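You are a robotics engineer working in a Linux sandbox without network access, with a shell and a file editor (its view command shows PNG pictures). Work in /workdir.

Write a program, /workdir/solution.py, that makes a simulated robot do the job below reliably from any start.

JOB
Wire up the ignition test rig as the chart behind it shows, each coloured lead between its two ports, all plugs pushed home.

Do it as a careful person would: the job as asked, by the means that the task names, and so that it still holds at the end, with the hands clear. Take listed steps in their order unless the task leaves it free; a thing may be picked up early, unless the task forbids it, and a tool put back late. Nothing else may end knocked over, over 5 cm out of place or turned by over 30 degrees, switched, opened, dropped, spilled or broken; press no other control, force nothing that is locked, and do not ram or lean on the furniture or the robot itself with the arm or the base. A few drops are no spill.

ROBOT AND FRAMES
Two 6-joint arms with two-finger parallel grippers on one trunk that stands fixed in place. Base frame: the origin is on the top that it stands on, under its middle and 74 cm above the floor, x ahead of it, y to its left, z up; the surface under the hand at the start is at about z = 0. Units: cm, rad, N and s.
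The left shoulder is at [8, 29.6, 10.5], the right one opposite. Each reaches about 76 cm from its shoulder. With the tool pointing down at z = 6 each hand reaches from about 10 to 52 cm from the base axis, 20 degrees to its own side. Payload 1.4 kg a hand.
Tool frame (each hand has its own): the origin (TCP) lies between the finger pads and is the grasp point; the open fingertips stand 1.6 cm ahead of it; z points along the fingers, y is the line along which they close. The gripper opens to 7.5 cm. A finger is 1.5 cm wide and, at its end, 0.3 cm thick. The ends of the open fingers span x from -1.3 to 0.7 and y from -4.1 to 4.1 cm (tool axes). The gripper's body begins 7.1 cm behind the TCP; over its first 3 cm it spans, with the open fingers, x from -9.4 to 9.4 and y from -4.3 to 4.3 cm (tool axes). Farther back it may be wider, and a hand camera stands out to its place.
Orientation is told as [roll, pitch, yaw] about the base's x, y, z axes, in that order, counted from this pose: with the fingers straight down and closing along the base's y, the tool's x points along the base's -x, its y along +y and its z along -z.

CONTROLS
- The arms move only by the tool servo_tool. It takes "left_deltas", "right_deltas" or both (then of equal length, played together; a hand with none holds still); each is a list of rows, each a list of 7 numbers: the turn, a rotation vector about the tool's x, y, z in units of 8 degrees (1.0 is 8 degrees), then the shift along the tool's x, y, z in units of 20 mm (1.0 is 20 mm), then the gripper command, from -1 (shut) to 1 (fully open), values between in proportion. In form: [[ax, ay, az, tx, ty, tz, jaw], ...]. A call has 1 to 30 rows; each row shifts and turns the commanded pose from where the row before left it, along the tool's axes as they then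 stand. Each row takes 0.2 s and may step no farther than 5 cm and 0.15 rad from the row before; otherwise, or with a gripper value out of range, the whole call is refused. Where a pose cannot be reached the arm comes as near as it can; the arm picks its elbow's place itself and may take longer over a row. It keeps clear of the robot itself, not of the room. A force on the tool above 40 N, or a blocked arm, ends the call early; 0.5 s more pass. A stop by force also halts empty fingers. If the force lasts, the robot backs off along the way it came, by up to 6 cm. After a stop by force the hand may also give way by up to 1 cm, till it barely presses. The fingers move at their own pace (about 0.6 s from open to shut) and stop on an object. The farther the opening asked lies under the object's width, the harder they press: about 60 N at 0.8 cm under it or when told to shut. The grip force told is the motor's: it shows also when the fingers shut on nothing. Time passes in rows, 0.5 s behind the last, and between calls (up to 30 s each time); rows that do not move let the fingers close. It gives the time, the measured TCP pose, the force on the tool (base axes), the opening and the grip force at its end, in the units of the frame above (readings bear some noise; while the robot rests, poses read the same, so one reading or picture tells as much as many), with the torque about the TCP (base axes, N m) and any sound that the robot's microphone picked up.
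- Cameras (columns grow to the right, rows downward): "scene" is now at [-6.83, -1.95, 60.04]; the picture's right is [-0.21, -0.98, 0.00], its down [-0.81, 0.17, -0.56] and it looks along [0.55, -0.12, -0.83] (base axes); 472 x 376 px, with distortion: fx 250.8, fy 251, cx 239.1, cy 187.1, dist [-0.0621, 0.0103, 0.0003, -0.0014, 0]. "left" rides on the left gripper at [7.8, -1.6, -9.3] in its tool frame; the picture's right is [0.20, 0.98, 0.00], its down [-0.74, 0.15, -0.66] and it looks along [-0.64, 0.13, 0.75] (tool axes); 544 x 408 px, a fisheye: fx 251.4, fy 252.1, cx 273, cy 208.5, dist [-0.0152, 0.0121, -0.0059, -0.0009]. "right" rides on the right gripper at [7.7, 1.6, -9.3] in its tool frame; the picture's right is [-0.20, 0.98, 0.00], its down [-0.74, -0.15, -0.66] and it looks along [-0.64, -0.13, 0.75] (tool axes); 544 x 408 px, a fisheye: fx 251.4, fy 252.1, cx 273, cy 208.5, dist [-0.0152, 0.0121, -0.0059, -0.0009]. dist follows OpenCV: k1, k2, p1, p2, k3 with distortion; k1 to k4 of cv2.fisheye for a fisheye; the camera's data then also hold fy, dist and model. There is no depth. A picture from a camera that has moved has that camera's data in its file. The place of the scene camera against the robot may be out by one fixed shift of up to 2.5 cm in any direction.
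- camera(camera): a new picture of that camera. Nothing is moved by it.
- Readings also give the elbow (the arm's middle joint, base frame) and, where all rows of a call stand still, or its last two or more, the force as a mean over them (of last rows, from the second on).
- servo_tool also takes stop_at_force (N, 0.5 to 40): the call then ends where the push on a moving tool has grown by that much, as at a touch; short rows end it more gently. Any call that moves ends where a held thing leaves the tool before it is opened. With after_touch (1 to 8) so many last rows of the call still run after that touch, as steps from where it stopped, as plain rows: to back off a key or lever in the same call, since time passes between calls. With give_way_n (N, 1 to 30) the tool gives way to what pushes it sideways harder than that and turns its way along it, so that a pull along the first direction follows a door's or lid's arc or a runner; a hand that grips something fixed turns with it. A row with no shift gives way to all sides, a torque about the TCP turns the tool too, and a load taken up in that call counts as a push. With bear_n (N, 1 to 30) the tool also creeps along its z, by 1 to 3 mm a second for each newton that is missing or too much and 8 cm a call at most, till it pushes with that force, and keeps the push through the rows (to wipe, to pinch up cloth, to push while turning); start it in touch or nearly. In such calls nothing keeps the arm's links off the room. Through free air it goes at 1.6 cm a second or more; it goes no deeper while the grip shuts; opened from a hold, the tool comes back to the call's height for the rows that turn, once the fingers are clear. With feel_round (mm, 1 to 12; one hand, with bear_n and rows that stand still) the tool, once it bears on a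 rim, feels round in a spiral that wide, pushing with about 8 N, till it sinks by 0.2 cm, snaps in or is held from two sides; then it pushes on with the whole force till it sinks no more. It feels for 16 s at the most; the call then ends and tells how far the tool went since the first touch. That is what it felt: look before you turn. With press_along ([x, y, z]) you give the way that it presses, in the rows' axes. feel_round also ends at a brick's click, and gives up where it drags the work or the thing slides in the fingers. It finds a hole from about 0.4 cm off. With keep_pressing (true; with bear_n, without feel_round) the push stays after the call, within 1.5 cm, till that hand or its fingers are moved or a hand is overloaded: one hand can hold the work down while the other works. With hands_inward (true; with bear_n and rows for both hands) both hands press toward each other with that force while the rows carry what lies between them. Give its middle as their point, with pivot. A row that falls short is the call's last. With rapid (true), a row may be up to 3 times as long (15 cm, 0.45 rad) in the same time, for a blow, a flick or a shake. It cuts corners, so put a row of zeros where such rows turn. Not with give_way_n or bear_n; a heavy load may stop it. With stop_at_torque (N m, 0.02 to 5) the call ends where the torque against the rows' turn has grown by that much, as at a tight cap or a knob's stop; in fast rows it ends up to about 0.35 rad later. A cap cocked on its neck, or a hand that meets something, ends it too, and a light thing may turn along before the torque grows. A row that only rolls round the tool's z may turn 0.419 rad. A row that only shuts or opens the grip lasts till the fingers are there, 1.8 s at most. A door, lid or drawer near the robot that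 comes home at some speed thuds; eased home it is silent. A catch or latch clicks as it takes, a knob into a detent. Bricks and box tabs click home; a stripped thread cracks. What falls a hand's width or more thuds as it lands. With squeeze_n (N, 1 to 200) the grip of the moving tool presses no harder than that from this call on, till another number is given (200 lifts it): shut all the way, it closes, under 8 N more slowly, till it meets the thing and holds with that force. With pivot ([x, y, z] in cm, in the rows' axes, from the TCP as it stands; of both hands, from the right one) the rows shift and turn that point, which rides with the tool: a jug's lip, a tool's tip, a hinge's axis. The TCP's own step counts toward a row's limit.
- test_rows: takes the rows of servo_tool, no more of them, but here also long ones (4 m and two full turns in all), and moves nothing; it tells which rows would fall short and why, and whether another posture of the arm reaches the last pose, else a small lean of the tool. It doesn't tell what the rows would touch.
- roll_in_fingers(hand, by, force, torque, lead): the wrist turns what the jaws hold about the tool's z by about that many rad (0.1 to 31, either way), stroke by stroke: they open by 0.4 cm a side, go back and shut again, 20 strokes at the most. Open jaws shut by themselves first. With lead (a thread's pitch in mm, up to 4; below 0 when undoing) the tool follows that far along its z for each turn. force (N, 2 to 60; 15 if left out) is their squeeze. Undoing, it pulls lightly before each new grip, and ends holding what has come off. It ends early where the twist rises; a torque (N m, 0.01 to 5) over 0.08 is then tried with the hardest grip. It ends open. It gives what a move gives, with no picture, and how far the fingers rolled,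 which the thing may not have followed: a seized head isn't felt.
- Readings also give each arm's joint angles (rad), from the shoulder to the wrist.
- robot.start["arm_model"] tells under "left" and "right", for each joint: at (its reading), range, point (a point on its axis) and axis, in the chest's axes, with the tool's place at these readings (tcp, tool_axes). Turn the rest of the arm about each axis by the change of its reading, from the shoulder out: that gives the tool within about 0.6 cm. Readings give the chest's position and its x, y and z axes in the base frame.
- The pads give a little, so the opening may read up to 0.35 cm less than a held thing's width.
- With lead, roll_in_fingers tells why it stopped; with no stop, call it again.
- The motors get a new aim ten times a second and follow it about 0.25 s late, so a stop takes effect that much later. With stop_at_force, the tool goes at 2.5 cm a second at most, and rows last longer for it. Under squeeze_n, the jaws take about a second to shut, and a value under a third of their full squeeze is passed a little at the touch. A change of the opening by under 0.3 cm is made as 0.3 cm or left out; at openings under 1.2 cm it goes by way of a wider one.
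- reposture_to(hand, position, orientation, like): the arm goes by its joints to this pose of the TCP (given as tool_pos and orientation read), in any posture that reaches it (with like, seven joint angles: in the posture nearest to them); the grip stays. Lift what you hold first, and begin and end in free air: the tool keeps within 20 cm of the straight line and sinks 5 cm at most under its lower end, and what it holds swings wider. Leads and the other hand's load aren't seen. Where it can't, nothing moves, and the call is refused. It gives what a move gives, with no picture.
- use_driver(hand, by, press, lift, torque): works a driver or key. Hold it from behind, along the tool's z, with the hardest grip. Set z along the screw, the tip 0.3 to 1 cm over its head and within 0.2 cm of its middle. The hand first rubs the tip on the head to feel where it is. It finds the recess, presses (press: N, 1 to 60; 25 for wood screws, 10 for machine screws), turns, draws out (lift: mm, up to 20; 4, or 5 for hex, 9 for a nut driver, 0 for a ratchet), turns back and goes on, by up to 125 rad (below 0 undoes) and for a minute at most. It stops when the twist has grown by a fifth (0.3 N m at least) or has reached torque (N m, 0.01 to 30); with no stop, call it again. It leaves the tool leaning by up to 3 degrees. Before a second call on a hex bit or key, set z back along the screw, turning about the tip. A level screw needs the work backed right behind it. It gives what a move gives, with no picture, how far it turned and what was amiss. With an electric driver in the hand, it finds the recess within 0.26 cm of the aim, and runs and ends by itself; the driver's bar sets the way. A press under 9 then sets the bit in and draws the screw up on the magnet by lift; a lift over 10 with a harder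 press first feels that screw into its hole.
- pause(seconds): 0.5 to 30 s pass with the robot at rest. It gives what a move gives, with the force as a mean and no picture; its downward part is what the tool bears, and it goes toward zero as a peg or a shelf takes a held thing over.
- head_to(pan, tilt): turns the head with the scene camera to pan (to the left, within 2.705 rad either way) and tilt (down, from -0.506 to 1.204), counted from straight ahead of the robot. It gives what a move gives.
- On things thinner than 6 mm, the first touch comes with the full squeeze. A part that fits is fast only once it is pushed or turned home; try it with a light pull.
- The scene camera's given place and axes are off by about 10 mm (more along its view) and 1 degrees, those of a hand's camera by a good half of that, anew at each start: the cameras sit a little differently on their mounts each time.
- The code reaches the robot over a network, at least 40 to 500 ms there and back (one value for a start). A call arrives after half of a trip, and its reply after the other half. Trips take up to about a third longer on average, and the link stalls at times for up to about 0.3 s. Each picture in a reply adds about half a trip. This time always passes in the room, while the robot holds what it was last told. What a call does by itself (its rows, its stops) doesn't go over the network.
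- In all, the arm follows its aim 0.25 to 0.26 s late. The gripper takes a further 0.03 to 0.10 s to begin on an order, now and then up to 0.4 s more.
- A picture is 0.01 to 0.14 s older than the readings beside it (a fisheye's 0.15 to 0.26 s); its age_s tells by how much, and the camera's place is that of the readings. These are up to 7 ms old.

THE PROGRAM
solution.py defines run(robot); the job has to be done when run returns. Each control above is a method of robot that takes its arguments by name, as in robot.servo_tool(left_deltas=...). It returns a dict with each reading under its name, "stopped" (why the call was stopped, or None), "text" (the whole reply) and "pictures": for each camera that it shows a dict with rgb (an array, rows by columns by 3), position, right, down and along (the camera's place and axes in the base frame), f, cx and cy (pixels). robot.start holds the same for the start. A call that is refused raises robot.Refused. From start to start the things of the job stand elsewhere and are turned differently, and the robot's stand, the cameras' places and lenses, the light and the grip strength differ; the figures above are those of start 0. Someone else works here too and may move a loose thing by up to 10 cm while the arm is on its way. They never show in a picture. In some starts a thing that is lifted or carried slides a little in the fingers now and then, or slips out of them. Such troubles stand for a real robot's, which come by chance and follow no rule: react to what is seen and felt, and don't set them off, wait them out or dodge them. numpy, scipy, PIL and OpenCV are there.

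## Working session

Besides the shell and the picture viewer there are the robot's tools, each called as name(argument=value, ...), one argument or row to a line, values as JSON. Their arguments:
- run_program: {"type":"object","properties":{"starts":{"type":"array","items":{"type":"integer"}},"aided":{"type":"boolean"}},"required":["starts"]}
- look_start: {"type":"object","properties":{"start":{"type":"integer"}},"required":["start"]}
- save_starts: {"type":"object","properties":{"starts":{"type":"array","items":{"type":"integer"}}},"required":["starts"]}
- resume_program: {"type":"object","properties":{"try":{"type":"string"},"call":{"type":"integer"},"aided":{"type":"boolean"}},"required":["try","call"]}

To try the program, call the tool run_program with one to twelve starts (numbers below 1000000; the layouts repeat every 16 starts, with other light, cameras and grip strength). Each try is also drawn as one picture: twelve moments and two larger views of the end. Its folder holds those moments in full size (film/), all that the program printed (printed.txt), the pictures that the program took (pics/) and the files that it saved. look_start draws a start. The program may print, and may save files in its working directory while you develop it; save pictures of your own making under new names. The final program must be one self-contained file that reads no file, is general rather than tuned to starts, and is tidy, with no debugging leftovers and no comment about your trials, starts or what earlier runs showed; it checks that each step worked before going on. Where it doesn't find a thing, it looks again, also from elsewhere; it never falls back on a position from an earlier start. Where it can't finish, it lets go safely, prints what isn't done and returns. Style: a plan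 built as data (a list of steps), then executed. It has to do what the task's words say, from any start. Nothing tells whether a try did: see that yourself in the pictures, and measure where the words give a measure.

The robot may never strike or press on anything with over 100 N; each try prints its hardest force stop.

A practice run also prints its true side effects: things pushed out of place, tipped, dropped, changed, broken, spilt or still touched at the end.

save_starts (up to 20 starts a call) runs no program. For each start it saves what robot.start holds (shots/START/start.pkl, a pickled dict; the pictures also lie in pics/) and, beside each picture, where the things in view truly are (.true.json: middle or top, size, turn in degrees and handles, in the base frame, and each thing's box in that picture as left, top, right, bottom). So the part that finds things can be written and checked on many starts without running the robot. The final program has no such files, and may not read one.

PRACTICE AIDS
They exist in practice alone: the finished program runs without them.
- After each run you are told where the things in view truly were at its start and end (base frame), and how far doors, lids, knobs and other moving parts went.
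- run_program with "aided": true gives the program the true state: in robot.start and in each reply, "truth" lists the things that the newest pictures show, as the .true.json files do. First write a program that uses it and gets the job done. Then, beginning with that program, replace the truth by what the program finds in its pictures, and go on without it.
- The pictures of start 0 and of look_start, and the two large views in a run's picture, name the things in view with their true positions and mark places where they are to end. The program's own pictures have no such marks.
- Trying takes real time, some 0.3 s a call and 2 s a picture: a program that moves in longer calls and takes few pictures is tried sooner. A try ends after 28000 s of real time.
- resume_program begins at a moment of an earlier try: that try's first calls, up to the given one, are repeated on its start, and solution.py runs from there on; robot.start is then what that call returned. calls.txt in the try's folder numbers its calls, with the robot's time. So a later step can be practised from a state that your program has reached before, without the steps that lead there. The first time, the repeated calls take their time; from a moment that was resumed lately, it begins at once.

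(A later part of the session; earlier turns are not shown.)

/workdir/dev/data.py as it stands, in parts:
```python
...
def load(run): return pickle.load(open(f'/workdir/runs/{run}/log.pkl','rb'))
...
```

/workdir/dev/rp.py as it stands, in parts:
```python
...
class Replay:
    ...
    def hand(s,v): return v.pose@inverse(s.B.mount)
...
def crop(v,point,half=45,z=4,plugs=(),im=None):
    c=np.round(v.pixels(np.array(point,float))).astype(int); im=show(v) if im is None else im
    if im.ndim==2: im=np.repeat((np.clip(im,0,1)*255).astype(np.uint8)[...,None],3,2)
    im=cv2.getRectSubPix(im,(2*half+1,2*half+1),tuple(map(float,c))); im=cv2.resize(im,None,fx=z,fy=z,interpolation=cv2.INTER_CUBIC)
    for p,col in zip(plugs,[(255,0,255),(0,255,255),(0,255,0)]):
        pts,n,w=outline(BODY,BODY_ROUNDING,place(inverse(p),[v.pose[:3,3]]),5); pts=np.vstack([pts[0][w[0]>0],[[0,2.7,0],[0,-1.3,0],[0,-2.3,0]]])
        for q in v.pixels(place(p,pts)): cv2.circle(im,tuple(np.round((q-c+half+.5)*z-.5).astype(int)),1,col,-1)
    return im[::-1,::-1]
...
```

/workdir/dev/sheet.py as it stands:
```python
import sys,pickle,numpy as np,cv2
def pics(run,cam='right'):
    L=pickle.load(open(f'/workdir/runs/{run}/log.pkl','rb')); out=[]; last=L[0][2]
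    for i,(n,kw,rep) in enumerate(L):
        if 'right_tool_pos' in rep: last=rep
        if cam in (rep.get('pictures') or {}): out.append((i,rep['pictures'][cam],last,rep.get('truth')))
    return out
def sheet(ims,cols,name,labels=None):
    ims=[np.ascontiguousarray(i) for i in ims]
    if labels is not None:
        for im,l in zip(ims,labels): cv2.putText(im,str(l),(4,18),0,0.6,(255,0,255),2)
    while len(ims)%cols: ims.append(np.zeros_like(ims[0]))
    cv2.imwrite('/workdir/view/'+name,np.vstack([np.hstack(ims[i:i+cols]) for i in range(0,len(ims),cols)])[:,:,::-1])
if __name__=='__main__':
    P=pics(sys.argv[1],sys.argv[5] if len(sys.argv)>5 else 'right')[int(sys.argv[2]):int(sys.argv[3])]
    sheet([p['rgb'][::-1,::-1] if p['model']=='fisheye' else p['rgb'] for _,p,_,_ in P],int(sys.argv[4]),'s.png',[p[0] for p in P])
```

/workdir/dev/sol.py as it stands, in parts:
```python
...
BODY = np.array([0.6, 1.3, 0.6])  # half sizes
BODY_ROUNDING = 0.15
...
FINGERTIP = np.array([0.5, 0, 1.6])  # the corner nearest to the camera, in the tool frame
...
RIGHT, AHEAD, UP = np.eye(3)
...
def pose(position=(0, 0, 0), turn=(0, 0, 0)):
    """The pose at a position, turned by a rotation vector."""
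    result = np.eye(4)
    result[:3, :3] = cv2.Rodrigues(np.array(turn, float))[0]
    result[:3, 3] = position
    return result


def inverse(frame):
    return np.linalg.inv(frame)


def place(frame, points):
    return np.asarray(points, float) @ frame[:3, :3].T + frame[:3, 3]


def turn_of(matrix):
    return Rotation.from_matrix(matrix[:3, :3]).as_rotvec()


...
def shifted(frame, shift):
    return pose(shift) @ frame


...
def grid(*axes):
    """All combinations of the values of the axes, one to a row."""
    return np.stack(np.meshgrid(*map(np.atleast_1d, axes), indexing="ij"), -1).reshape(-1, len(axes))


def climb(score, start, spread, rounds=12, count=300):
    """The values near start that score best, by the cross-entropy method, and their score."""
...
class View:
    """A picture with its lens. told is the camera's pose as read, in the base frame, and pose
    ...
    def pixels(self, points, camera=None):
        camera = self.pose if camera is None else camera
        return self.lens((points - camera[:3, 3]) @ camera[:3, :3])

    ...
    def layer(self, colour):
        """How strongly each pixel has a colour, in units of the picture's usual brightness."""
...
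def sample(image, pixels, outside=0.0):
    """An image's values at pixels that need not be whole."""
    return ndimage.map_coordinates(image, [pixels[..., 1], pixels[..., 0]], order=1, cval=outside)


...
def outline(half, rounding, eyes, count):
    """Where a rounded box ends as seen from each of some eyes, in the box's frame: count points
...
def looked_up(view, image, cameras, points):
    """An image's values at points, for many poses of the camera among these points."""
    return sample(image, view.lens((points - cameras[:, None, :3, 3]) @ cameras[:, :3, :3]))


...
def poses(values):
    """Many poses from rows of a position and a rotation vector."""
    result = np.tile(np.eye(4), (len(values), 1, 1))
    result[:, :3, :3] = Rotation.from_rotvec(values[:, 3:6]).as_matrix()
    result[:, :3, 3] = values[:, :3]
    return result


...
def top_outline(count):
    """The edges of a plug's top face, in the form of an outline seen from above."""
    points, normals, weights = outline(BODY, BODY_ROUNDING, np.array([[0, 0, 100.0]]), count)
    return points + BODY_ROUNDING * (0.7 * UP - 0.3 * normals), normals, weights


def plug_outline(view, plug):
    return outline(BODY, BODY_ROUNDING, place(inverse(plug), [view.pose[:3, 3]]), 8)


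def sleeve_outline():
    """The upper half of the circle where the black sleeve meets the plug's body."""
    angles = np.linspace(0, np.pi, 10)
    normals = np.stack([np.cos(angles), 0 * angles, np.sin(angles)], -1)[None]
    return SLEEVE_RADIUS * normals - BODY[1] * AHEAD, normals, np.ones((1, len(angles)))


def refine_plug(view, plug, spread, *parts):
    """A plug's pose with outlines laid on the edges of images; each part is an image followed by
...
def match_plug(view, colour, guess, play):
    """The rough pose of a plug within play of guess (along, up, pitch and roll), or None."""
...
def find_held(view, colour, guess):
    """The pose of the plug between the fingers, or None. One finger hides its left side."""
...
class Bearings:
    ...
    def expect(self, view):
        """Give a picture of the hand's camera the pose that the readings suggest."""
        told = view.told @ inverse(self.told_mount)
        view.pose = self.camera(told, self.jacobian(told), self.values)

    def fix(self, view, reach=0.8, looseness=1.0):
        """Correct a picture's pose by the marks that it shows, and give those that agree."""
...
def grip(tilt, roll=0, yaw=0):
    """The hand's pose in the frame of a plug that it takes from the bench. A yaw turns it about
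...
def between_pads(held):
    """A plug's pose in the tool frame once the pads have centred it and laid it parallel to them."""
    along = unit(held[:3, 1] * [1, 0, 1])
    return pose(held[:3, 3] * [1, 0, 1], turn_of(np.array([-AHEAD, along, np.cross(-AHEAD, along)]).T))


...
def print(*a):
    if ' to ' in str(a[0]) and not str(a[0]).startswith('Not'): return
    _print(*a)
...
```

```bash
cd /workdir/dev; cat > y7.py <<'E'
import json
from PIL import Image
from rp import *
R=Replay('027_start1013')
def pic(i,run='026_start1013'):
    p=json.load(open(f'/workdir/runs/{run}/pics/{i:03d}_right.json')); p['rgb']=np.array(Image.open(f'/workdir/runs/{run}/pics/{i:03d}_right.png').convert('RGB')); return p
def view(i):
    v=View(pic(i)); R.B.expect(v); v.seen=R.B.fix(v); return v
def refine(view,colour,plug,across,along):
    points, normals, weights = plug_outline(view, plug)
    top = normals[..., 2] > 0.3
    return refine_plug(view, plug, [across,along,0.2+along/4*(along>.2),0.05,0.005,0.002],
                       (view.rgb, points, normals, weights * top),
                       (view.layer(colour), points, normals, weights * ~top * (normals[..., 0] > -0.5)),
                       (-view.layer("bright"), *sleeve_outline()))
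if __name__=='__main__':
    held=inverse(shifted(grip(40),0.15*UP)); ims=[]; ids=[585,595,600,603,609,614,623,638,655,662,671,681,693,758,836]
    for i in ids:
        v=view(i); hand=R.hand(v); g=hand@between_pads(held)
        p=find_held(v,'red',g); q=match_plug(v,'red',g,[.5,.2,.08,.002])
        if q is not None:
            for _ in range(2): q=refine(v,'red',q,.1,1.5)
        f=lambda p: None if p is None else (p[:3,3],np.degrees(turn_of(p)).round(0),'tip',place(p,[0,2.7,0]),'held',(inverse(inverse(hand)@p)@np.r_[FINGERTIP,1])[:3])
        print(i,len(v.seen),*(f(p) or []),'\n      ',*(f(q) or []))
        ims.append(crop(v,g[:3,3],40,4,[x for x in(p,q) if x is not None]))
    sheet(ims,5,'s.png',ids)
E
python y7.py
```

```text
585 11 [-24.97  -5.06   4.85] [-2. -0. -1.] tip [-24.94  -2.36   4.77] held [-0.06 -0.22 -0.32] 
       [-24.91  -4.91   4.48] [-17.   0.  -1.] tip [-24.88  -2.32   3.71] held [-0.11 -0.38 -0.06]
595 11 [-25.03  -5.04   5.03] [10. 20. -2.] tip [-24.85  -2.39   5.5 ] held [-0.05 -0.22 -0.32] 
       [-25.05  -5.23   5.05] [10. 20. -2.] tip [-24.89  -2.57   5.49] held [-0.02 -0.04 -0.36]
600 8 [-26.96  -3.33   4.35] [12. 20. -2.] tip [-26.76  -0.69   4.9 ] held [-0.05 -0.23 -0.33] 
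       [-26.97  -3.43   4.35] [12. 20. -2.] tip [-26.77  -0.79   4.9 ] held [-0.03 -0.13 -0.35]
603 8 [-26.97  -3.06   4.49] [12. 20. -2.] tip [-26.79  -0.41   5.01] held [-0.04 -0.21 -0.32] 
       [-26.99  -3.21   4.5 ] [11. 20. -2.] tip [-26.82  -0.56   5.  ] held [-0.02 -0.06 -0.35]
609 8 [-26.95  -2.37   4.29] [12. 20. -2.] tip [-26.76   0.27   4.82] held [-0.05 -0.23 -0.33] 
       [-26.97  -2.53   4.3 ] [12. 20. -2.] tip [-26.79   0.11   4.82] held [-0.02 -0.06 -0.36]
614 8 [-26.78  -3.11   4.63] [12. 20. -2.] tip [-26.57  -0.48   5.16] held [-0.05 -0.23 -0.33] 
       [-26.81  -3.28   4.64] [12. 20. -2.] tip [-26.6   -0.63   5.15] held [-0.02 -0.07 -0.36]
623 8 [-27.12  -2.38   4.31] [12. 19. -2.] tip [-26.93   0.26   4.84] held [-0.04 -0.21 -0.32] 
       [-27.15  -2.58   4.32] [11. 20. -2.] tip [-26.97   0.07   4.83] held [-0.01 -0.01 -0.37]
638 8 [-27.    -2.39   4.52] [12. 20. -2.] tip [-26.79   0.25   5.06] held [-0.04 -0.2  -0.33] 
       [-27.06  -2.72   4.53] [11. 20. -2.] tip [-26.86  -0.08   5.04] held [ 0.01  0.13 -0.39]
655 8 [-27.03  -2.34   4.15] [12. 19. -2.] tip [-26.82   0.3    4.69] held [-0.05 -0.24 -0.31] 
       [-27.05  -2.46   4.16] [12. 19. -2.] tip [-26.85   0.18   4.68] held [-0.03 -0.12 -0.34]
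662 8 [-26.57  -3.07   4.58] [12. 20. -3.] tip [-26.35  -0.43   5.12] held [-0.05 -0.24 -0.32] 
       [-26.58  -3.2    4.59] [12. 20. -3.] tip [-26.37  -0.56   5.11] held [-0.04 -0.11 -0.35]
671 8 [-26.92  -2.36   4.17] [12. 19. -2.] tip [-26.73   0.28   4.71] held [-0.04 -0.24 -0.32] 
       [-26.95  -2.57   4.18] [12. 19. -2.] tip [-26.77   0.08   4.7 ] held [-0.01 -0.03 -0.36]
681 8 [-27.09  -3.     4.43] [12. 20. -2.] tip [-26.89  -0.36   4.96] held [-0.05 -0.26 -0.32] 
       [-27.09  -3.06   4.43] [12. 20. -2.] tip [-26.9   -0.42   4.95] held [-0.05 -0.2  -0.33]
693 8 [-27.04  -2.37   4.33] [13. 19. -2.] tip [-26.83   0.26   4.9 ] held [-0.04 -0.22 -0.33] 
       [-27.08  -2.58   4.34] [12. 19. -2.] tip [-26.87   0.05   4.89] held [-0.01 -0.   -0.37]
758 10 [-25.01  -4.74   4.44] [ 7. -0. -0.] tip [-24.99  -2.05   4.75] held [-0.01 -0.43 -0.06] 
       [-24.78  -4.18   3.86] [-5. -0. -0.] tip [-24.76  -1.49   3.63] held [-0.22 -1.02  0.38]
836 10 [-25.    -5.02   4.26] [-3. -0. -0.] tip [-24.99  -2.32   4.12] held [-0.01 -0.38  0.12] 
       [-24.85  -5.14   4.3 ] [-4. -0. -0.] tip [-24.84  -2.45   4.11] held [-0.16 -0.26  0.1 ]
```

View /workdir/view/s.png

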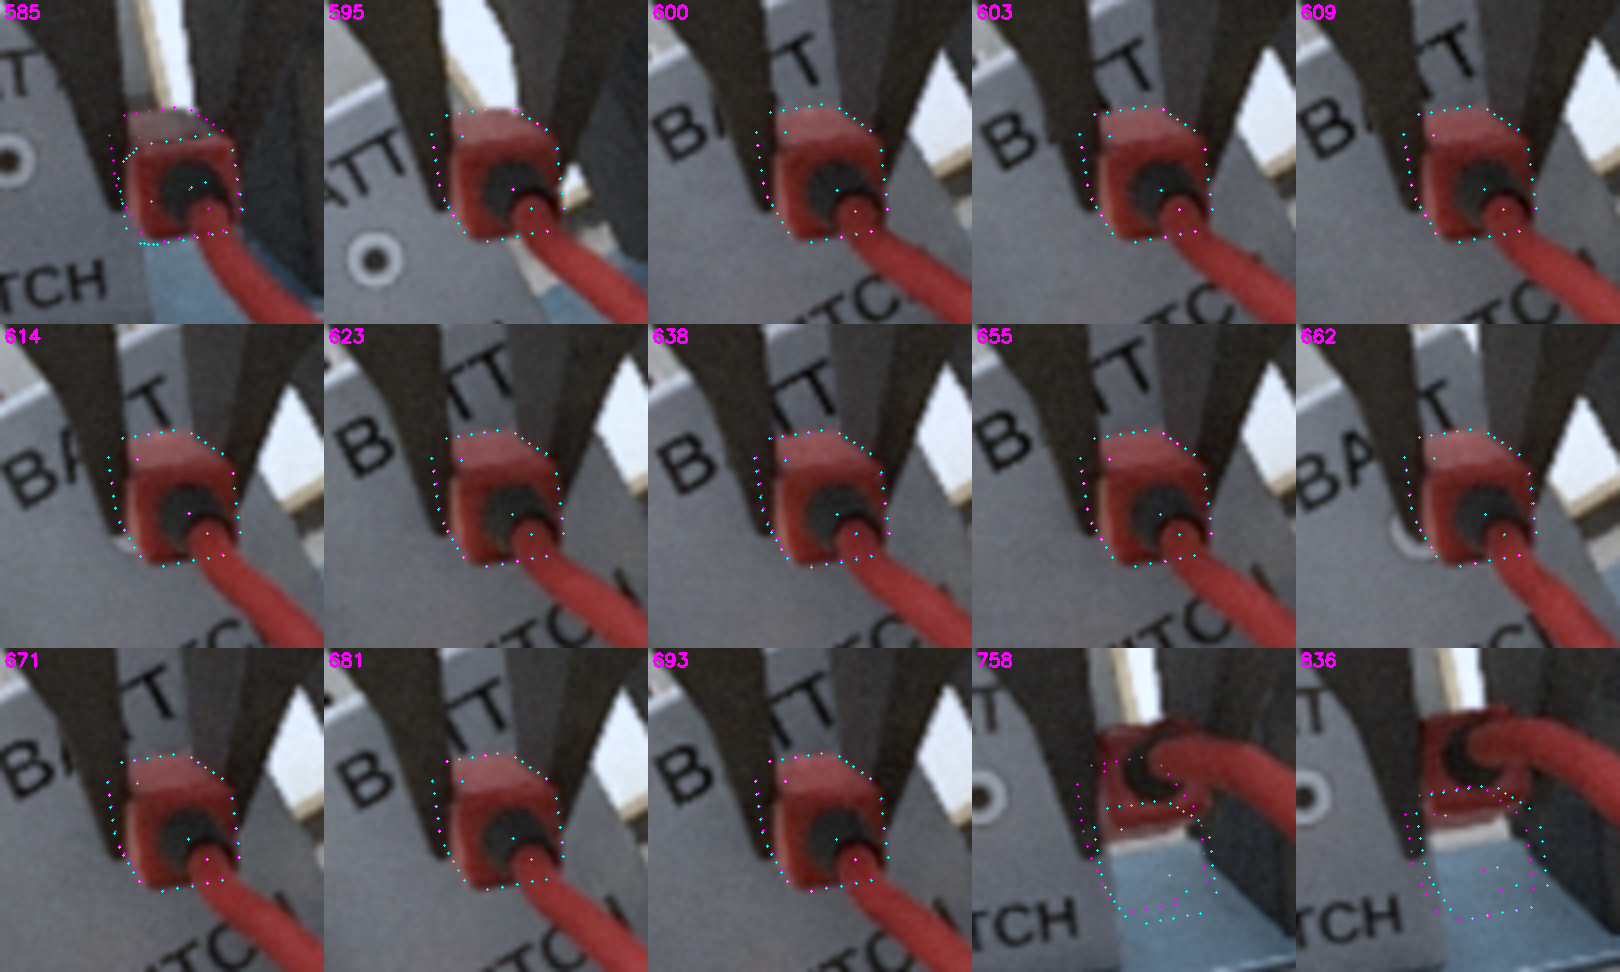

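```bash
cd /workdir/dev; cat > y8.py <<'E'
import pickle,sys
from rp import *
C=[c for c in pickle.load(open('/tmp/held.pkl','rb')) if c['k']==0 and c['est'] is not None]
def truth(c):
    p=c['est']; d=np.radians(90-c['tilt'])-np.arcsin(p[2,1]); return p,d
err=np.array([np.degrees(truth(c)[1]) for c in C])
o=np.argsort(err); sel=list(o[:8])+list(o[-8:])+list(o[len(o)//2:len(o)//2+8])
ims=[];lab=[]
for i in sel:
    c=C[i]; v=View(c['pic']); v.pose=c['pose']; p,d=truth(c)
    q=p@pose((0,-1.3,0),(d,0,0))@pose((0,1.3,0))
    ims.append(crop(v,p[:3,3],28,4,[p,q])); lab.append('%s:%d %d'%(c['run'][1:3]+c['run'][9:],c['i'],err[i]))
sheet(ims,8,'s.png',lab)
E
python y8.py
```

```text
(no output)
```

View /workdir/view/s.png

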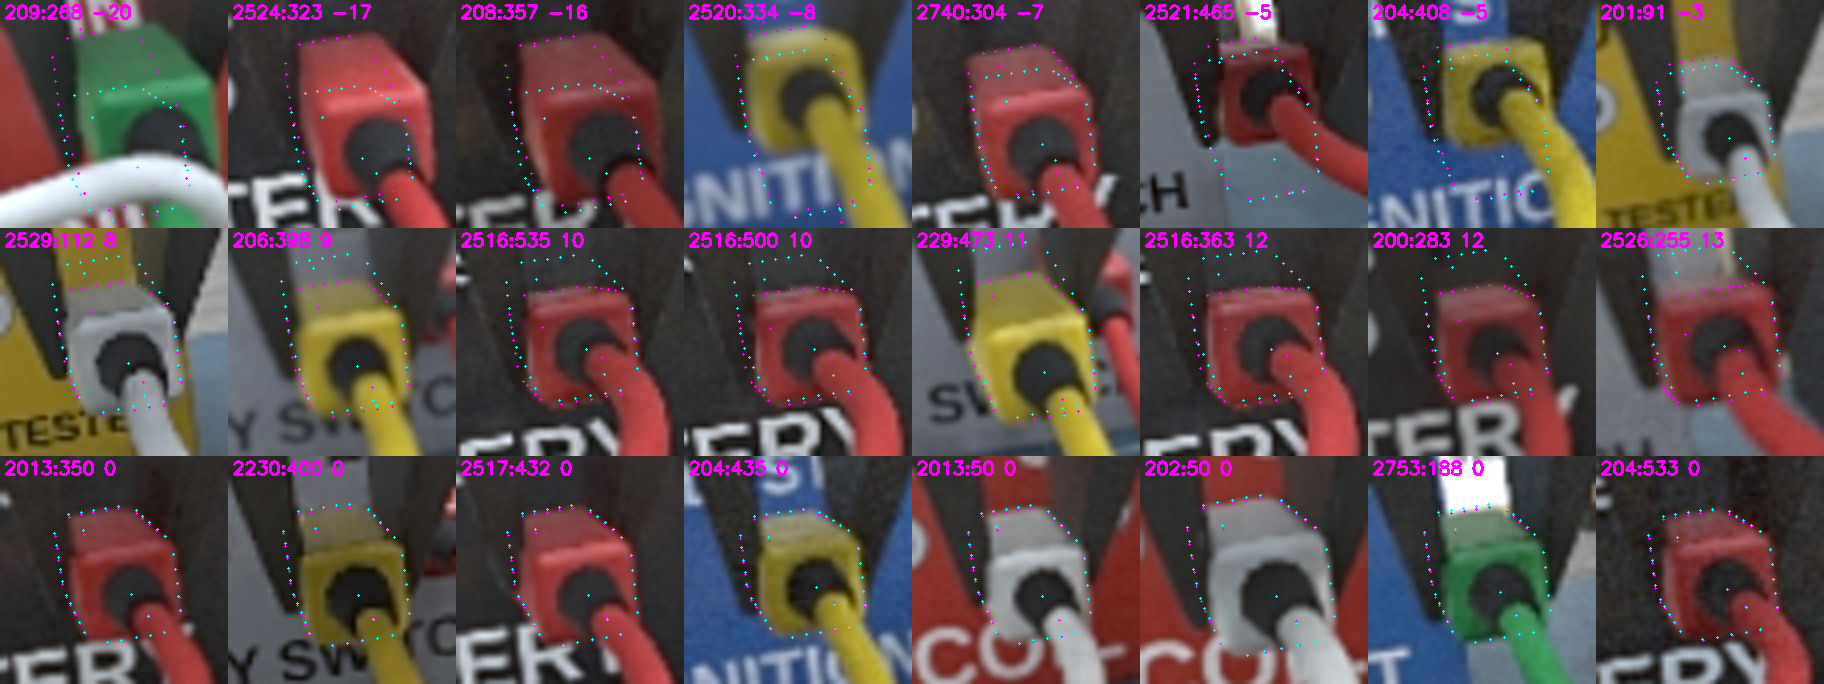

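```bash
cd /workdir/dev; cat > y6.py <<'E'
import pickle,sys
from multiprocessing import Pool
from sol import *
import sol
np.set_printoptions(suppress=True,linewidth=200,precision=2)
K=eval(sys.argv[1]); SH=eval(sys.argv[2]); STEP=int(sys.argv[3]); names=sys.argv[4].split(',')
C=[c for c in pickle.load(open('/tmp/held.pkl','rb')) if c['k'] in K]
def err(p,c): return np.full(4,np.nan) if p is None else np.r_[place(inverse(p),c['centre'])-(0,0.2,0), np.degrees(np.arcsin(p[2,1]))+(90-c['tilt'])]
C=[c for n,c in enumerate(C) if n%STEP==0 or c['est'] is None or abs(err(c['est'],c)[1])>.45 or abs(err(c['est'],c)[3])>4]
exec(open('y9.py').read())
def one(c):
    v=View(c['pic']); v.pose=c['pose']; r=[]
    for s,d in SH:
        g=c['hand']@between_pads(c['held0'])@pose((0,s,-0.45*s),(np.radians(d),0,0))
        r.append([err(V[n](v,c['colour'],g),c) for n in names])
    return r
with Pool(2) as P: res=np.array(P.map(one,C,4))
for si,s in enumerate(SH):
    for ni,n in enumerate(names):
        e=res[:,si,ni]; ok=~np.isnan(e[:,0]); tip=e[ok,2]-2.5*np.radians(e[ok,3])
        print('shift',s,n,'none',(~ok).sum(),'of',len(e),'median',np.median(e[ok],0),'q90',np.quantile(np.abs(e[ok]-np.median(e[ok],0)),.9,axis=0),'along>.45:',(np.abs(e[ok,1])>.45).sum(),'tip %.2f %.2f'%(np.median(tip),np.quantile(np.abs(tip-np.median(tip)),.9)),'tip>.3',(np.abs(tip+.05)>.3).sum())
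if len(sys.argv)>5:
  for c,r in zip(C,res[:,int(sys.argv[5])]):
    tip=r[:,2]-2.5*np.radians(r[:,3])
    if not ((np.abs(r[:,1])<.45)&(np.abs(tip+.05)<.3)).all(): print(c['run'],c['i'],c['colour'],r[:,1],tip,r[:,3].round(0))
E
cat > y9.py <<'E'
def old(v,col,g): return find_held(v,col,g)
def half_circle(radius,y):
    angles = np.linspace(0, np.pi, 10)
    normals = np.stack([np.cos(angles), 0 * angles, np.sin(angles)], -1)[None]
    return radius * normals + y * AHEAD, normals, np.ones((1, len(angles)))
def refine(view,colour,plug,spread,lead=0):
    points, normals, weights = plug_outline(view, plug)
    top = normals[..., 2] > 0.3
    return refine_plug(view, plug, spread,
                       (view.rgb, points, normals, weights * top),
                       (view.layer(colour), points, normals, weights * ~top * (normals[..., 0] > -0.5)),
                       (-view.layer("bright"), *sleeve_outline()),*[(view.layer(colour),*half_circle(lead,-2.3))]*(lead>0))
def match2(view,colour,guess,play,wtop=0.3,wlead=0.5,least0=0.3,rounds=8):
    layer = view.layer(colour)
    inside = place(guess, grid([-0.4, 0, 0.4], [-1.2, -0.6, 0, 0.6], [-0.5,0, 0.5]))
    level = np.quantile(sample(layer, view.pixels(inside)), 0.85)
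    least = 0.35 if colour == "white" else least0
    mask = np.clip(4 * (cv2.GaussianBlur(layer, (0, 0), 0.7) / max(level, 0.1) - least), 0, 1)
    rim=np.array([(x,-1.3,z) for x,z in [(-.42,.42),(0,.48),(.42,.42),(-.45,0),(-.42,-.42),(.47,0.15),(-.1,-.48)]])
    sleeve=np.array([(0,-1.3,.2),(-.2,-1.3,.1),(.18,-1.3,.15),(-.22,-1.3,-.1),(0,-2.1,.33),(-.33,-2.1,0)])
    lead=np.array([(0,-2.4,0.1),(0,-2.4,0),(-.08,-2.4,0.05)])
    def moved(values):
        full = np.zeros((len(values), 6))
        full[:, 1:4] = values
        return guess @ pose(-1.3*AHEAD)@poses(full)@pose(1.3*AHEAD)
    def score(values):
        plugs=moved(values); cameras=inverse(plugs)@view.pose
        f=lambda p: looked_up(view,mask,cameras,p).mean(1)
        points, normals, weights = top_outline(4)
        top = looked_up(view, mask, cameras, points - 0.02 * normals) @ weights[0]
        points, normals, weights = outline(BODY, BODY_ROUNDING, cameras[:, :3, 3], 4)
        out=np.sum(weights * looked_up(view, mask, cameras, points + 0.17 * normals), 1)
        return f(rim)+1-f(sleeve)+wlead*f(lead)+wtop*top-out-0.01*np.sum(np.square(values/play),1)
    best, likeness = climb(score, np.zeros(3), play, rounds, 240)
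    sol.LIKE=likeness
    return moved(best[None])[0] if likeness>1.4 else None
def mk(play=(0.4,0.3,0.15),lead=0.22,thr=0.45,pitch=0.05,**kw):
    def f(v,col,g):
        q=p=match2(v,col,g,play,**kw)
        if q is None: return None
        for _ in range(2): q=refine(v,col,q,[0.1,1.5,0.55,pitch,0.005,0.002],lead)
        off=(inverse(g)@q)[1,3]
        if abs(off)>thr: return q
        ray=q[:3,3]-v.pose[:3,3]; q=shifted(q,-off*ray/(ray@g[:3,1]))
        q=g@pose((inverse(g)@q)[:3,3]*(0,1,1),turn_of(inverse(g)@q))
        return refine(v,col,q,[0.03,0.12,0.2,pitch,0.005,0.002],lead)
    return f
V=dict(old=old,m=lambda v,c,g:match2(v,c,g,(0.4,0.3,0.15)),a=mk(lead=0),b=mk(lead=0.22),c=mk(lead=0.26),d=mk(lead=0.24,thr=-1))
E
export OMP_NUM_THREADS=1; time python y6.py '[0]' '[(0,0)]' 2 old,m,a,b,c,d 0
```

```text
shift (0, 0) old none 3 of 186 median [-0.    0.03 -0.06 -0.65] q90 [0.07 0.31 0.09 1.43] along>.45: 8 tip -0.03 0.11 tip>.3 4
shift (0, 0) m none 0 of 186 median [ 0.02  0.07 -0.01 -2.39] q90 [0.06 0.44 0.22 3.3 ] along>.45: 33 tip 0.10 0.35 tip>.3 20
shift (0, 0) a none 0 of 186 median [ 0.    0.07 -0.06 -0.73] q90 [0.07 0.25 0.09 1.46] along>.45: 5 tip -0.03 0.10 tip>.3 5
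shift (0, 0) b none 0 of 186 median [-0.01  0.03 -0.05  0.86] q90 [0.08 0.32 0.1  2.02] along>.45: 9 tip -0.07 0.13 tip>.3 7
shift (0, 0) c none 0 of 186 median [-0.01  0.03 -0.05  1.06] q90 [0.09 0.43 0.14 2.56] along>.45: 18 tip -0.07 0.13 tip>.3 10
shift (0, 0) d none 0 of 186 median [-0.04 -0.09 -0.02  1.18] q90 [0.1  0.42 0.13 2.5 ] along>.45: 23 tip -0.05 0.12 tip>.3 7
020_start0 51 white [0.41 0.47 0.4  0.43 0.4  0.48] [-0.07  0.02 -0.06 -0.11 -0.14 -0.13] [ 0. -1.  0.  1.  2.  2.]
020_start0 145 green [-0.01  0.41 -0.01 -0.68 -0.01 -0.85] [ 0.02 -0.27  0.01  0.05 -0.01  0.08] [-1.  1. -1.  2. -0.  3.]
020_start0 240 red [-0.09 -0.14 -0.09 -0.12 -0.61 -0.51] [-0.02  0.19 -0.02 -0.06  0.01 -0.  ] [-1. -3. -1.  0.  2.  1.]
020_start1 49 white [0.29 0.47 0.28 0.3  0.31 0.3 ] [-0.01  0.05 -0.01 -0.07 -0.09 -0.07] [-0. -1. -0.  1.  2.  1.]
020_start10 149 green [ 0.27  0.45  0.27 -0.38 -0.63 -0.49] [-0.12  0.04 -0.12 -0.07 -0.03 -0.06] [-0. -2. -0.  3.  4.  4.]
020_start12 76 white [0.24 0.64 0.24 0.26 0.26 0.3 ] [-0.07  0.04 -0.07 -0.11 -0.13 -0.13] [-0. -3. -0.  1.  2.  1.]
020_start12 306 green [ 0.28  0.59  0.27  0.3   0.29 -0.12] [-0.1  -0.12 -0.1  -0.16 -0.16 -0.06] [-0. -1.  0.  1.  1.  2.]
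020_start12 496 yellow [-0.07  0.45 -0.08 -0.07 -0.07 -0.22] [ 0.03  0.22  0.04 -0.04 -0.07 -0.01] [-1. -6. -2.  0.  1.  1.]
020_start2 254 red [-0.2  -0.06 -0.21 -0.25 -0.24 -0.65] [-0.03  0.09 -0.03 -0.09 -0.05 -0.01] [-2. -4. -2.  0. -1.  1.]
020_start4 408 yellow [-0.36 -0.16  0.43  0.19  0.32  0.3 ] [-0.45  0.07 -0.03 -0.07 -0.04 -0.05] [19. -2. -1.  0. -0. -0.]
020_start4 435 yellow [ 0.06 -0.01  0.05  0.03  0.04 -0.05] [-0.01  0.28 -0.01 -0.04 -0.03 -0.03] [-1. -4. -1. -0. -0.  0.]
020_start4 533 red [-0.12 -0.23  0.67  0.43  0.16  0.29] [-0.03  0.06 -0.11 -0.14 -0.13 -0.13] [-1. -2. -2. -0.  1.  0.]
020_start5 197 green [ 0.06  0.48  0.06  0.01  0.03 -0.48] [-0.09 -0.43 -0.15 -0.26 -0.25 -0.17] [0. 3. 1. 3. 3. 5.]
020_start5 345 yellow [  nan  1.03  0.15 -0.21 -0.44 -0.34] [  nan -0.88 -0.03 -0.03 -0.01 -0.02] [nan  6.  0.  2.  3.  3.]
020_start8 357 red [-1.4  -0.48  0.03 -0.21  0.02  0.01] [ 0.24  0.15 -0.05 -0.06 -0.07 -0.07] [ 6. -2. -1.  1. -1. -1.]
020_start8 484 yellow [-0.12 -0.21 -0.13 -0.17 -0.18 -0.48] [-0.02  0.2  -0.02 -0.11 -0.14 -0.05] [-2. -5. -2.  1.  1.  1.]
020_start9 172 green [ 0.35  0.62  2.29 -0.14 -0.17 -0.04] [-0.25 -0.54 -1.34 -0.31 -0.44 -0.47] [1. 2. 7. 4. 6. 6.]
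020_start9 219 green [-1.04 -0.35 -1.86 -1.48 -1.65 -1.52] [ 0.11 -0.56 -0.3  -0.36 -0.34 -0.36] [-1.  7. 11.  9. 10. 10.]
020_start9 268 green [-1.16 -0.27  0.13  1.19  0.87  1.05] [-0.   -1.44 -1.27 -1.73 -1.69 -1.71] [10. 19. 12. 12. 14. 13.]
020_start9 315 green [ 0.12  0.56  0.12  0.1  -0.47 -0.33] [-0.06 -0.58 -0.07 -0.14 -0.04 -0.06] [0. 5. 0. 3. 4. 3.]
022_start12 54 white [0.15 0.46 0.14 0.16 0.17 0.37] [-0.06  0.02 -0.06 -0.11 -0.13 -0.16] [-0. -3. -0.  1.  2.  1.]
022_start12 152 green [0.16 0.53 0.15 0.16 0.15 0.04] [-0.31 -0.11 -0.31 -0.32 -0.34 -0.31] [ 3. -2.  3.  3.  3.  4.]
022_start12 388 yellow [0.21 0.67 0.21 0.23 0.24 0.01] [-0.02 -0.17 -0.02 -0.08 -0.11 -0.04] [-1. -1. -1.  1.  2.  1.]
022_start13 306 green [ 0.06  0.48  0.07  0.06  0.06 -0.3 ] [ 0.02 -0.14  0.02 -0.05 -0.01  0.02] [-1. -0. -1.  1. -0.  2.]
022_start13 504 yellow [ 0.1   0.    0.1  -0.51  0.1  -0.24] [-0.07  0.15 -0.07 -0.04 -0.11 -0.06] [-2. -5. -2.  1. -1. -1.]
022_start23 223 green [ 0.16  0.8   0.17  0.14  0.15 -0.03] [-0.11 -0.45 -0.33 -0.37 -0.39 -0.34] [0. 2. 3. 4. 5. 5.]
022_start25 229 green [-0.09  0.41 -0.08 -0.1  -0.13  0.04] [-0.15  0.1  -0.37 -0.38 -0.4  -0.43] [ 1. -4.  4.  5.  6.  5.]
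022_start25 439 yellow [-0.01  0.49 -0.   -0.01 -0.01 -0.02] [-0.05  0.   -0.05 -0.12 -0.07 -0.07] [-2. -4. -2.  0. -1. -1.]
022_start27 157 green [ 0.15  0.46  0.15  0.14  0.14 -0.26] [-0.07 -0.06 -0.07 -0.14 -0.16 -0.05] [ 1. -1.  1.  2.  3.  3.]
022_start30 256 red [-0.08 -0.22 -0.07 -0.12 -0.68 -0.39] [ 0.01  0.11  0.01 -0.02  0.05  0.01] [-0. -1. -0.  1.  2.  1.]
022_start9 409 yellow [-0.11  0.41 -0.11 -0.13  0.53  0.56] [-0.03 -0.49 -0.03 -0.07 -0.96 -0.96] [-1.  3. -1.  1.  8.  8.]
025_start16 226 green [-0.02 -0.32 -0.02 -0.09 -0.06 -0.61] [0.08 0.23 0.08 0.04 0.05 0.07] [-2. -2. -2. -0. -1.  2.]
025_start16 319 red [-0.12  0.12 -0.12 -0.18 -0.2  -0.29] [ 0.01  0.26  0.02 -0.09 -0.11 -0.06] [-1. -5. -1.  1.  1.  1.]
025_start16 500 red [-0.17 -0.2   0.14 -0.25 -0.23 -0.49] [-0.14 -0.07 -0.14 -0.2  -0.16 -0.18] [-1. -1. -1.  2.  0.  1.]
025_start16 589 yellow [-0.06 -0.44 -0.07 -0.12 -0.1  -0.48] [-0.02  0.16 -0.02 -0.07 -0.09 -0.02] [-1. -2. -1.  1.  2.  2.]
025_start17 51 white [0.16 0.04 0.16 0.18 0.53 0.49] [-0.    0.1   0.   -0.06 -0.13 -0.11] [ 0. -1.  0.  2.  2.  1.]
025_start17 285 yellow [ 0.07 -0.03  0.07  0.03  0.05 -0.15] [ 0.04  0.33  0.04 -0.02  0.02  0.03] [-1. -5. -1.  1. -1.  1.]
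025_start17 374 red [-0.08 -0.2  -0.08 -0.09 -0.1  -0.47] [-0.01  0.13 -0.   -0.07 -0.03  0.01] [-1. -3. -1.  1. -1.  1.]
025_start20 169 green [-0.18 -0.07 -0.19 -0.2  -0.2  -0.29] [0.05 0.26 0.05 0.   0.03 0.04] [-0. -3. -0.  1.  0.  1.]
025_start20 334 yellow [-0.04 -0.36  0.19 -0.13 -0.12  0.02] [-0.64  0.13 -0.02 -0.05 -0.04 -0.05] [23. -1. -0.  1.  1.  1.]
025_start21 342 yellow [ 0.66  0.36  0.1  -0.28 -0.51 -0.37] [-0.05 -0.29 -0.01 -0.    0.04  0.02] [-3.  1. -1.  2.  2.  2.]
025_start21 465 red [-0.11 -0.1  -0.04 -0.08 -0.06 -0.24] [-0.26  0.19  0.26 -0.11 -0.07 -0.07] [15. -4. -5.  1. -0.  1.]
025_start24 211 green [-0.02  0.53  0.01 -0.01 -0.03 -0.01] [-0.03 -0.42 -0.34 -0.36 -0.39 -0.38] [-1.  1.  4.  4.  5.  5.]
025_start24 323 red [-1.41 -0.23  0.13  0.26  0.21  0.24] [ 0.35  0.21 -0.02 -0.07 -0.05 -0.06] [ 6. -3. -2. -2. -2. -2.]
025_start24 397 yellow [ 0.04  0.49  0.34 -0.02 -0.01 -0.37] [-0.05 -0.37 -0.09 -0.1  -0.08 -0.04] [-1.  1. -1.  1.  1.  2.]
025_start26 52 white [0.18 0.09 0.18 0.18 0.62 0.49] [-0.03  0.11 -0.02 -0.06 -0.13 -0.1 ] [-0. -1. -0.  1.  1.  1.]
025_start26 392 yellow [ 0.04  0.24  0.04 -0.45 -0.63 -0.46] [-0.05 -0.45 -0.05 -0.05 -0.03 -0.05] [-1.  3. -1.  1.  2.  1.]
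025_start28 54 white [0.31 0.59 0.31 0.33 0.34 0.4 ] [-0.07  0.06 -0.07 -0.12 -0.15 -0.15] [-0. -3. -0.  1.  2.  1.]
025_start28 158 green [ 0.02  0.52  0.02  0.01 -0.74 -0.6 ] [ 0.02 -0.43  0.02 -0.04  0.1   0.07] [-1.  3. -1.  1.  3.  2.]
025_start28 339 yellow [ 0.12  0.5   0.12  0.13  0.14 -0.12] [-0.02 -0.27 -0.02 -0.07 -0.09 -0.03] [-0.  1. -0.  1.  2.  2.]
025_start29 52 white [ 0.22  0.64  0.21  0.18  0.19 -0.07] [-0.   -0.04 -0.01 -0.06 -0.09 -0.03] [-1. -2. -1.  1.  1.  2.]
025_start29 158 white [0.22 0.47 0.23 0.24 0.22 0.2 ] [-0.01  0.06 -0.01 -0.08 -0.05 -0.08] [-1. -2. -1.  1. -0.  1.]
025_start30 300 red [-0.46 -0.56  0.01 -0.11 -0.06 -0.09] [ 0.04  0.21 -0.03 -0.04 -0.04 -0.04] [-0. -2. -1. -0. -0. -0.]
027_start1013 198 green [ 0.1   0.11  0.1   0.09  0.08 -0.06] [0.05 0.27 0.05 0.03 0.02 0.05] [-1. -4. -1. -1. -0. -0.]
027_start1013 352 yellow [ nan 0.83 0.82 0.85 0.85 0.98] [  nan -1.02 -1.74 -1.56 -1.63 -1.6 ] [nan  7. 17. 13. 14. 13.]
027_start1013 445 red [0.2  0.49 0.27 0.25 0.26 0.22] [ 0.55  0.04 -0.15 -0.34 -0.41 -0.34] [-10.  -4.  -1.   2.   3.   2.]
027_start1013 522 red [-0.01 -0.09  0.55  0.19 -0.1   0.08] [-0.05  0.1  -0.13 -0.13 -0.1  -0.12] [-1. -3. -2.  0.  1.  1.]
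027_start37 356 yellow [  nan  0.27  0.15 -0.51 -0.76 -0.68] [  nan -0.41 -0.04 -0.03  0.   -0.01] [nan  3. -1.  2.  4.  3.]
027_start40 53 white [0.29 0.42 0.28 0.76 0.79 0.83] [-0.04  0.09 -0.04 -0.14 -0.17 -0.16] [-0. -2. -0.  0.  1.  1.]
027_start40 259 red [ 0.03 -0.12  0.04  0.01 -0.56 -0.37] [-0.    0.18 -0.   -0.03  0.04  0.02] [-1. -3. -1. -1.  1.  0.]
027_start40 304 red [-0.89 -0.23  0.08  0.08  0.11  0.11] [ 0.19  0.24  0.02 -0.04 -0.   -0.01] [-0. -4. -2. -0. -1. -1.]
027_start42 191 green [ 0.22  0.41  0.22  0.2  -0.48 -0.28] [-0.05  0.09 -0.05 -0.15 -0.04 -0.07] [-1. -3. -1.  2.  3.  3.]
027_start43 251 red [-0.03  0.52 -0.02 -0.04 -0.04 -0.13] [-0.   -0.21 -0.01 -0.02 -0.02 -0.03] [-1.  0. -1. -0. -0.  0.]
027_start43 361 yellow [ 0.19  0.46  0.19  0.18  0.89 -0.28] [ 0.05 -0.48  0.04  0.02 -1.1   0.06] [-1.  4. -1. -0. 10.  2.]
027_start44 55 white [0.28 0.49 0.29 0.31 0.31 0.31] [-0.04  0.1  -0.04 -0.1  -0.13 -0.12] [-0. -3. -0.  1.  2.  2.]
027_start44 152 green [ 0.1   0.19  0.1   0.12  0.09 -0.26] [-0.13  0.13 -0.09 -0.45 -0.47 -0.14] [ 1. -3.  0.  5.  6.  3.]
027_start53 145 green [ 0.31  0.58  0.31 -0.3   0.29 -0.32] [-0.08  0.07 -0.08 -0.05 -0.12 -0.05] [ 0. -3.  0.  3.  1.  4.]
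027_start53 401 yellow [0.93 0.49 0.15 0.   0.03 0.03] [-0.06  0.09  0.02  0.    0.01  0.01] [-2. -2. -1.  0. -0. -0.]
027_start69 49 white [0.24 0.33 0.23 0.26 0.27 0.47] [ 0.02  0.06  0.02 -0.04 -0.07 -0.08] [-1. -1. -1.  1.  2.  1.]
027_start69 278 yellow [-0.02 -0.11 -0.02 -0.6  -0.06 -0.71] [-0.02 -0.22 -0.03 -0.02 -0.07 -0.01] [-1.  1. -1.  1. -1.  2.]
real	1m15.693s
user	2m24.512s
sys	0m2.928s
```

```bash
cd /workdir/dev; cat > y10.py <<'E'
import pickle,sys
from multiprocessing import Pool
from sol import *
import sol
np.set_printoptions(suppress=True,linewidth=200,precision=2)
C=[c for c in pickle.load(open('/tmp/held.pkl','rb')) if c['k']==0 and '020_start9' not in c['run']]
def err(p,c):
    if p is None: return np.full(5,np.nan)
    e=np.r_[place(inverse(p),c['centre'])-(0,0.2,0), np.degrees(np.arcsin(p[2,1]))+(90-c['tilt'])]
    return np.r_[e,e[2]-2.5*np.radians(e[3])]
exec(open('y9.py').read())
def one(c):
    v=View(c['pic']); v.pose=c['pose']; col=c['colour']
    g=c['hand']@between_pads(c['held0'])
    T=[0.03,0.12,0.2,0.05,0.005,0.002]; L=[0.1,1.5,0.55,0.05,0.005,0.002]
    N=find_held(v,col,g)
    m=match2(v,col,g,(0.03,0.2,0.08)); N2=m if m is None else refine(v,col,m,T)
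    m=match2(v,col,g,(0.5,0.35,0.2)); F=F2=None
    if m is not None:
        F=refine(v,col,refine(v,col,m,L),L); F2=refine(v,col,refine(v,col,m,L,0.2),L)
    P=[N,N2,F,F2]
    return P,[err(p,c) for p in P],g
if __name__=='__main__':
    with Pool(2) as P: res=P.map(one,C,4)
    pickle.dump(res,open('/tmp/y10.pkl','wb'))
    E=np.array([r[1] for r in res])
    for n in range(4):
        e=E[:,n]; print(n,'none',np.isnan(e[:,0]).sum(),'along',(np.abs(e[:,1]-.05)>.5).sum(),'tip',(np.abs(e[:,4]+.04)>.3).sum(),np.nanquantile(np.abs(e-np.nanmedian(e,0)),.9,axis=0))
E
export OMP_NUM_THREADS=1; time python y10.py
cat > y11.py <<'E'
from y10 import *
res=pickle.load(open('/tmp/y10.pkl','rb'))
def support(view,colour,plug):
    """region score"""
    layer = view.layer(colour)
    rim=np.array([(x,-1.3,z) for x,z in [(-.42,.42),(0,.48),(.42,.42),(-.45,0),(-.42,-.42),(.47,0.15),(-.1,-.48)]])
    sleeve=np.array([(0,-1.3,.2),(-.2,-1.3,.1),(.18,-1.3,.15),(-.22,-1.3,-.1),(0,-2.1,.33),(-.33,-2.1,0)])
    lead=np.array([(0,-2.4,0.1),(0,-2.4,0),(-.08,-2.4,0.05)])
    mask=view.mask; cameras=(inverse(plug)@view.pose)[None]
    f=lambda p: looked_up(view,mask,cameras,p).mean(1)[0]
    points, normals, weights = top_outline(4)
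    top = (looked_up(view, mask, cameras, points - 0.02 * normals) @ weights[0])[0]
    points, normals, weights = outline(BODY, BODY_ROUNDING, cameras[:, :3, 3], 4)
    out=np.sum(weights * looked_up(view, mask, cameras, points + 0.17 * normals), 1)[0]
    out2=np.sum(weights * looked_up(view, mask, cameras, points + 0.08 * normals), 1)[0]
    return f(rim),f(sleeve),f(lead),top,out,out2
S=[]
for c,(P,e,g) in zip(C,res):
    v=View(c['pic']); v.pose=c['pose']; col=c['colour']; layer=v.layer(col)
    inside = place(g, grid([-0.4, 0, 0.4], [-1.2, -0.6, 0, 0.6], [-0.5,0, 0.5]))
    level = np.quantile(sample(layer, v.pixels(inside)), 0.85)
    v.mask = np.clip(4 * (cv2.GaussianBlur(layer, (0, 0), 0.7) / max(level, 0.1) - (0.35 if col=='white' else .3)), 0, 1)
    S.append([np.full(6,np.nan) if p is None else support(v,col,p) for p in P])
S=np.array(S); E=np.array([r[1] for r in res]); pickle.dump((S,E,[(c['run'],c['i'],c['colour']) for c in C]),open('/tmp/y11.pkl','wb'))
s=S@[1,-1,.5,.3,-1,0]+1
bad=~((np.abs(E[...,1]-.05)<.5)&(np.abs(E[...,4]+.04)<.3))
for c,b,x,e in zip(C,bad,s,E):
    if b.any(): print(c['run'][1:],c['i'],c['colour'][0],b*1,x,e[:,1].round(1),e[:,4].round(1))
print(np.quantile(s[~bad.any(1)],[0,.02,.5],axis=0)); print(np.quantile((s-s[:,:1])[~bad.any(1)],[.5,.98,1],axis=0))
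E
python y11.py
```

```text
0 none 3 along 6 tip 5 [0.06 0.25 0.08 1.29 0.1 ]
1 none 3 along 6 tip 4 [0.06 0.25 0.08 1.21 0.09]
2 none 0 along 7 tip 16 [0.07 0.24 0.1  1.39 0.11]
3 none 0 along 7 tip 13 [0.06 0.22 0.09 1.31 0.1 ]
20_start0 51 w [0 0 1 1] [2.51 2.52 2.45 2.45] [0.4 0.4 0.7 0.7] [-0.1 -0.1 -0.1 -0.1]
20_start13 206 g [0 0 1 1] [2.31 2.41 2.29 2.28] [0.1 0.1 0.3 0.2] [-0.3 -0.  -0.3 -0.3]
20_start15 148 g [0 0 1 1] [2.32 2.33 2.26 2.26] [-0.1 -0.   0.1  0.1] [-0.1 -0.1 -0.4 -0.4]
20_start4 408 y [1 0 0 0] [1.37 2.56 2.44 2.45] [-0.4 -0.1  0.4  0.4] [-0.5 -0.  -0.  -0. ]
20_start4 488 r [0 0 1 1] [2.48 2.48 1.95 1.96] [-0.1 -0.1 -0.1 -0.1] [-0.  -0.   0.5  0.5]
20_start4 533 r [0 0 1 1] [2.56 2.56 2.49 2.5 ] [-0.1 -0.1  0.7  0.6] [-0.  -0.  -0.1 -0.1]
20_start5 345 y [1 1 0 0] [ nan 1.68 1.81 1.81] [nan 1.  0.2 0.1] [ nan -0.5 -0.  -0. ]
20_start5 375 y [0 0 1 1] [2.39 2.38 2.2  2.21] [0.1 0.1 0.7 0.7] [-0.1 -0.1 -0.9 -0.9]
20_start8 357 r [1 1 0 0] [1.42  nan 2.5  2.5 ] [-1.4  nan  0.   0. ] [ 0.2  nan -0.1 -0.1]
22_start19 147 g [0 0 0 1] [2.5  2.51 2.48 2.36] [0.  0.  0.1 0.2] [-0.1 -0.1 -0.1 -0.3]
22_start25 168 g [0 0 1 1] [1.68 1.69 2.16 2.16] [0.3 0.3 0.9 1. ] [-0.3 -0.2 -1.4 -1.4]
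22_start25 229 g [0 0 1 1] [2.39 2.3  2.25 2.25] [-0.1 -0.1  0.1  0.1] [-0.1 -0.3 -0.4 -0.4]
22_start9 169 g [1 1 1 1] [1.68 1.68 2.02 2.26] [0.4 0.4 0.1 0.4] [-0.3 -0.3 -1.6 -2.2]
22_start9 409 y [0 0 1 0] [2.39 2.4  2.18 2.37] [-0.1 -0.1  0.5  0.1] [-0.  -0.  -1.  -0.1]
25_start20 334 y [1 0 0 0] [1.34 2.48 2.45 2.45] [-0.  -0.1  0.2  0.2] [-0.6 -0.  -0.  -0. ]
25_start21 342 y [1 1 0 0] [2.03 2.   2.06 2.06] [0.7 0.7 0.1 0. ] [-0.1 -0.1 -0.  -0. ]
25_start21 465 r [0 0 1 0] [1.43 2.51 2.27 2.51] [-0.1 -0.   0.1  0.1] [-0.3 -0.   0.3 -0. ]
25_start24 211 g [0 0 1 1] [2.36 2.36 2.33 2.33] [-0.  -0.   0.1  0.1] [-0.  -0.  -0.4 -0.4]
25_start24 323 r [1 1 0 0] [1.14  nan 2.47 2.47] [-1.4  nan  0.1  0.2] [ 0.4  nan -0.  -0. ]
25_start29 216 g [0 0 0 1] [2.43 2.43 2.44 2.22] [0.1 0.1 0.1 0.5] [ 0.   0.   0.  -0.7]
25_start30 148 g [0 0 1 0] [2.39 2.39 2.22 2.4 ] [0.1 0.1 0.4 0.1] [-0.  -0.  -0.8 -0. ]
25_start30 300 r [1 0 0 0] [2.52 2.52 2.48 2.48] [-0.5 -0.4  0.  -0. ] [ 0.  0. -0. -0.]
25_start46 257 r [0 0 1 1] [2.38 2.37 2.36 2.36] [-0.   0.   0.2  0.2] [-0.1 -0.1 -0.4 -0.4]
25_start46 305 r [0 1 0 0] [2.55  nan 2.54 2.54] [-0.3  nan  0.   0. ] [0.1 nan 0.  0. ]
27_start1013 352 y [1 1 1 1] [ nan 1.93 1.63 1.72] [nan 1.  0.1 0.9] [ nan -1.5 -1.3 -1.5]
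27_start1013 382 y [0 0 1 1] [2.33 2.33 2.15 2.15] [0.1 0.  0.7 0.8] [ 0.   0.  -1.1 -1.1]
27_start1013 445 r [1 0 0 0] [2.14 2.5  2.51 2.5 ] [0.2 0.3 0.2 0.3] [ 0.5 -0.1 -0.1 -0.2]
27_start37 356 y [1 1 0 0] [ nan 1.76 1.99 2.02] [ nan  0.9  0.1 -0. ] [ nan -0.8 -0.  -0. ]
27_start40 53 w [0 0 1 1] [2.43 2.43 2.41 2.41] [0.3 0.3 0.6 0.6] [-0.  -0.  -0.1 -0.1]
27_start40 304 r [1 1 0 0] [2.53 2.54 2.43 2.43] [-0.9 -0.9  0.1  0.1] [0.2 0.2 0.  0. ]
27_start53 188 g [0 0 1 0] [2.39 2.39 2.29 2.39] [0.2 0.2 0.3 0.2] [-0.  -0.  -0.5 -0. ]
27_start53 401 y [1 1 0 0] [2.42 2.4  2.47 2.47] [0.9 0.9 0.2 0.1] [-0.1 -0.1  0.   0. ]
27_start53 572 y [0 0 1 0] [2.35 2.35 2.16 2.34] [0.1 0.1 0.6 0.2] [ 0.   0.  -0.8 -0. ]
[[2.2  2.2  2.2  2.19]
 [2.29 2.29 2.29 2.28]
 [2.45 2.45 2.45 2.45]]
[[ 0.    0.   -0.   -0.  ]
 [ 0.    0.01  0.04  0.04]
 [ 0.    0.01  0.1   0.09]]
real	1m4.521s
user	2m2.906s
sys	0m3.582s
```

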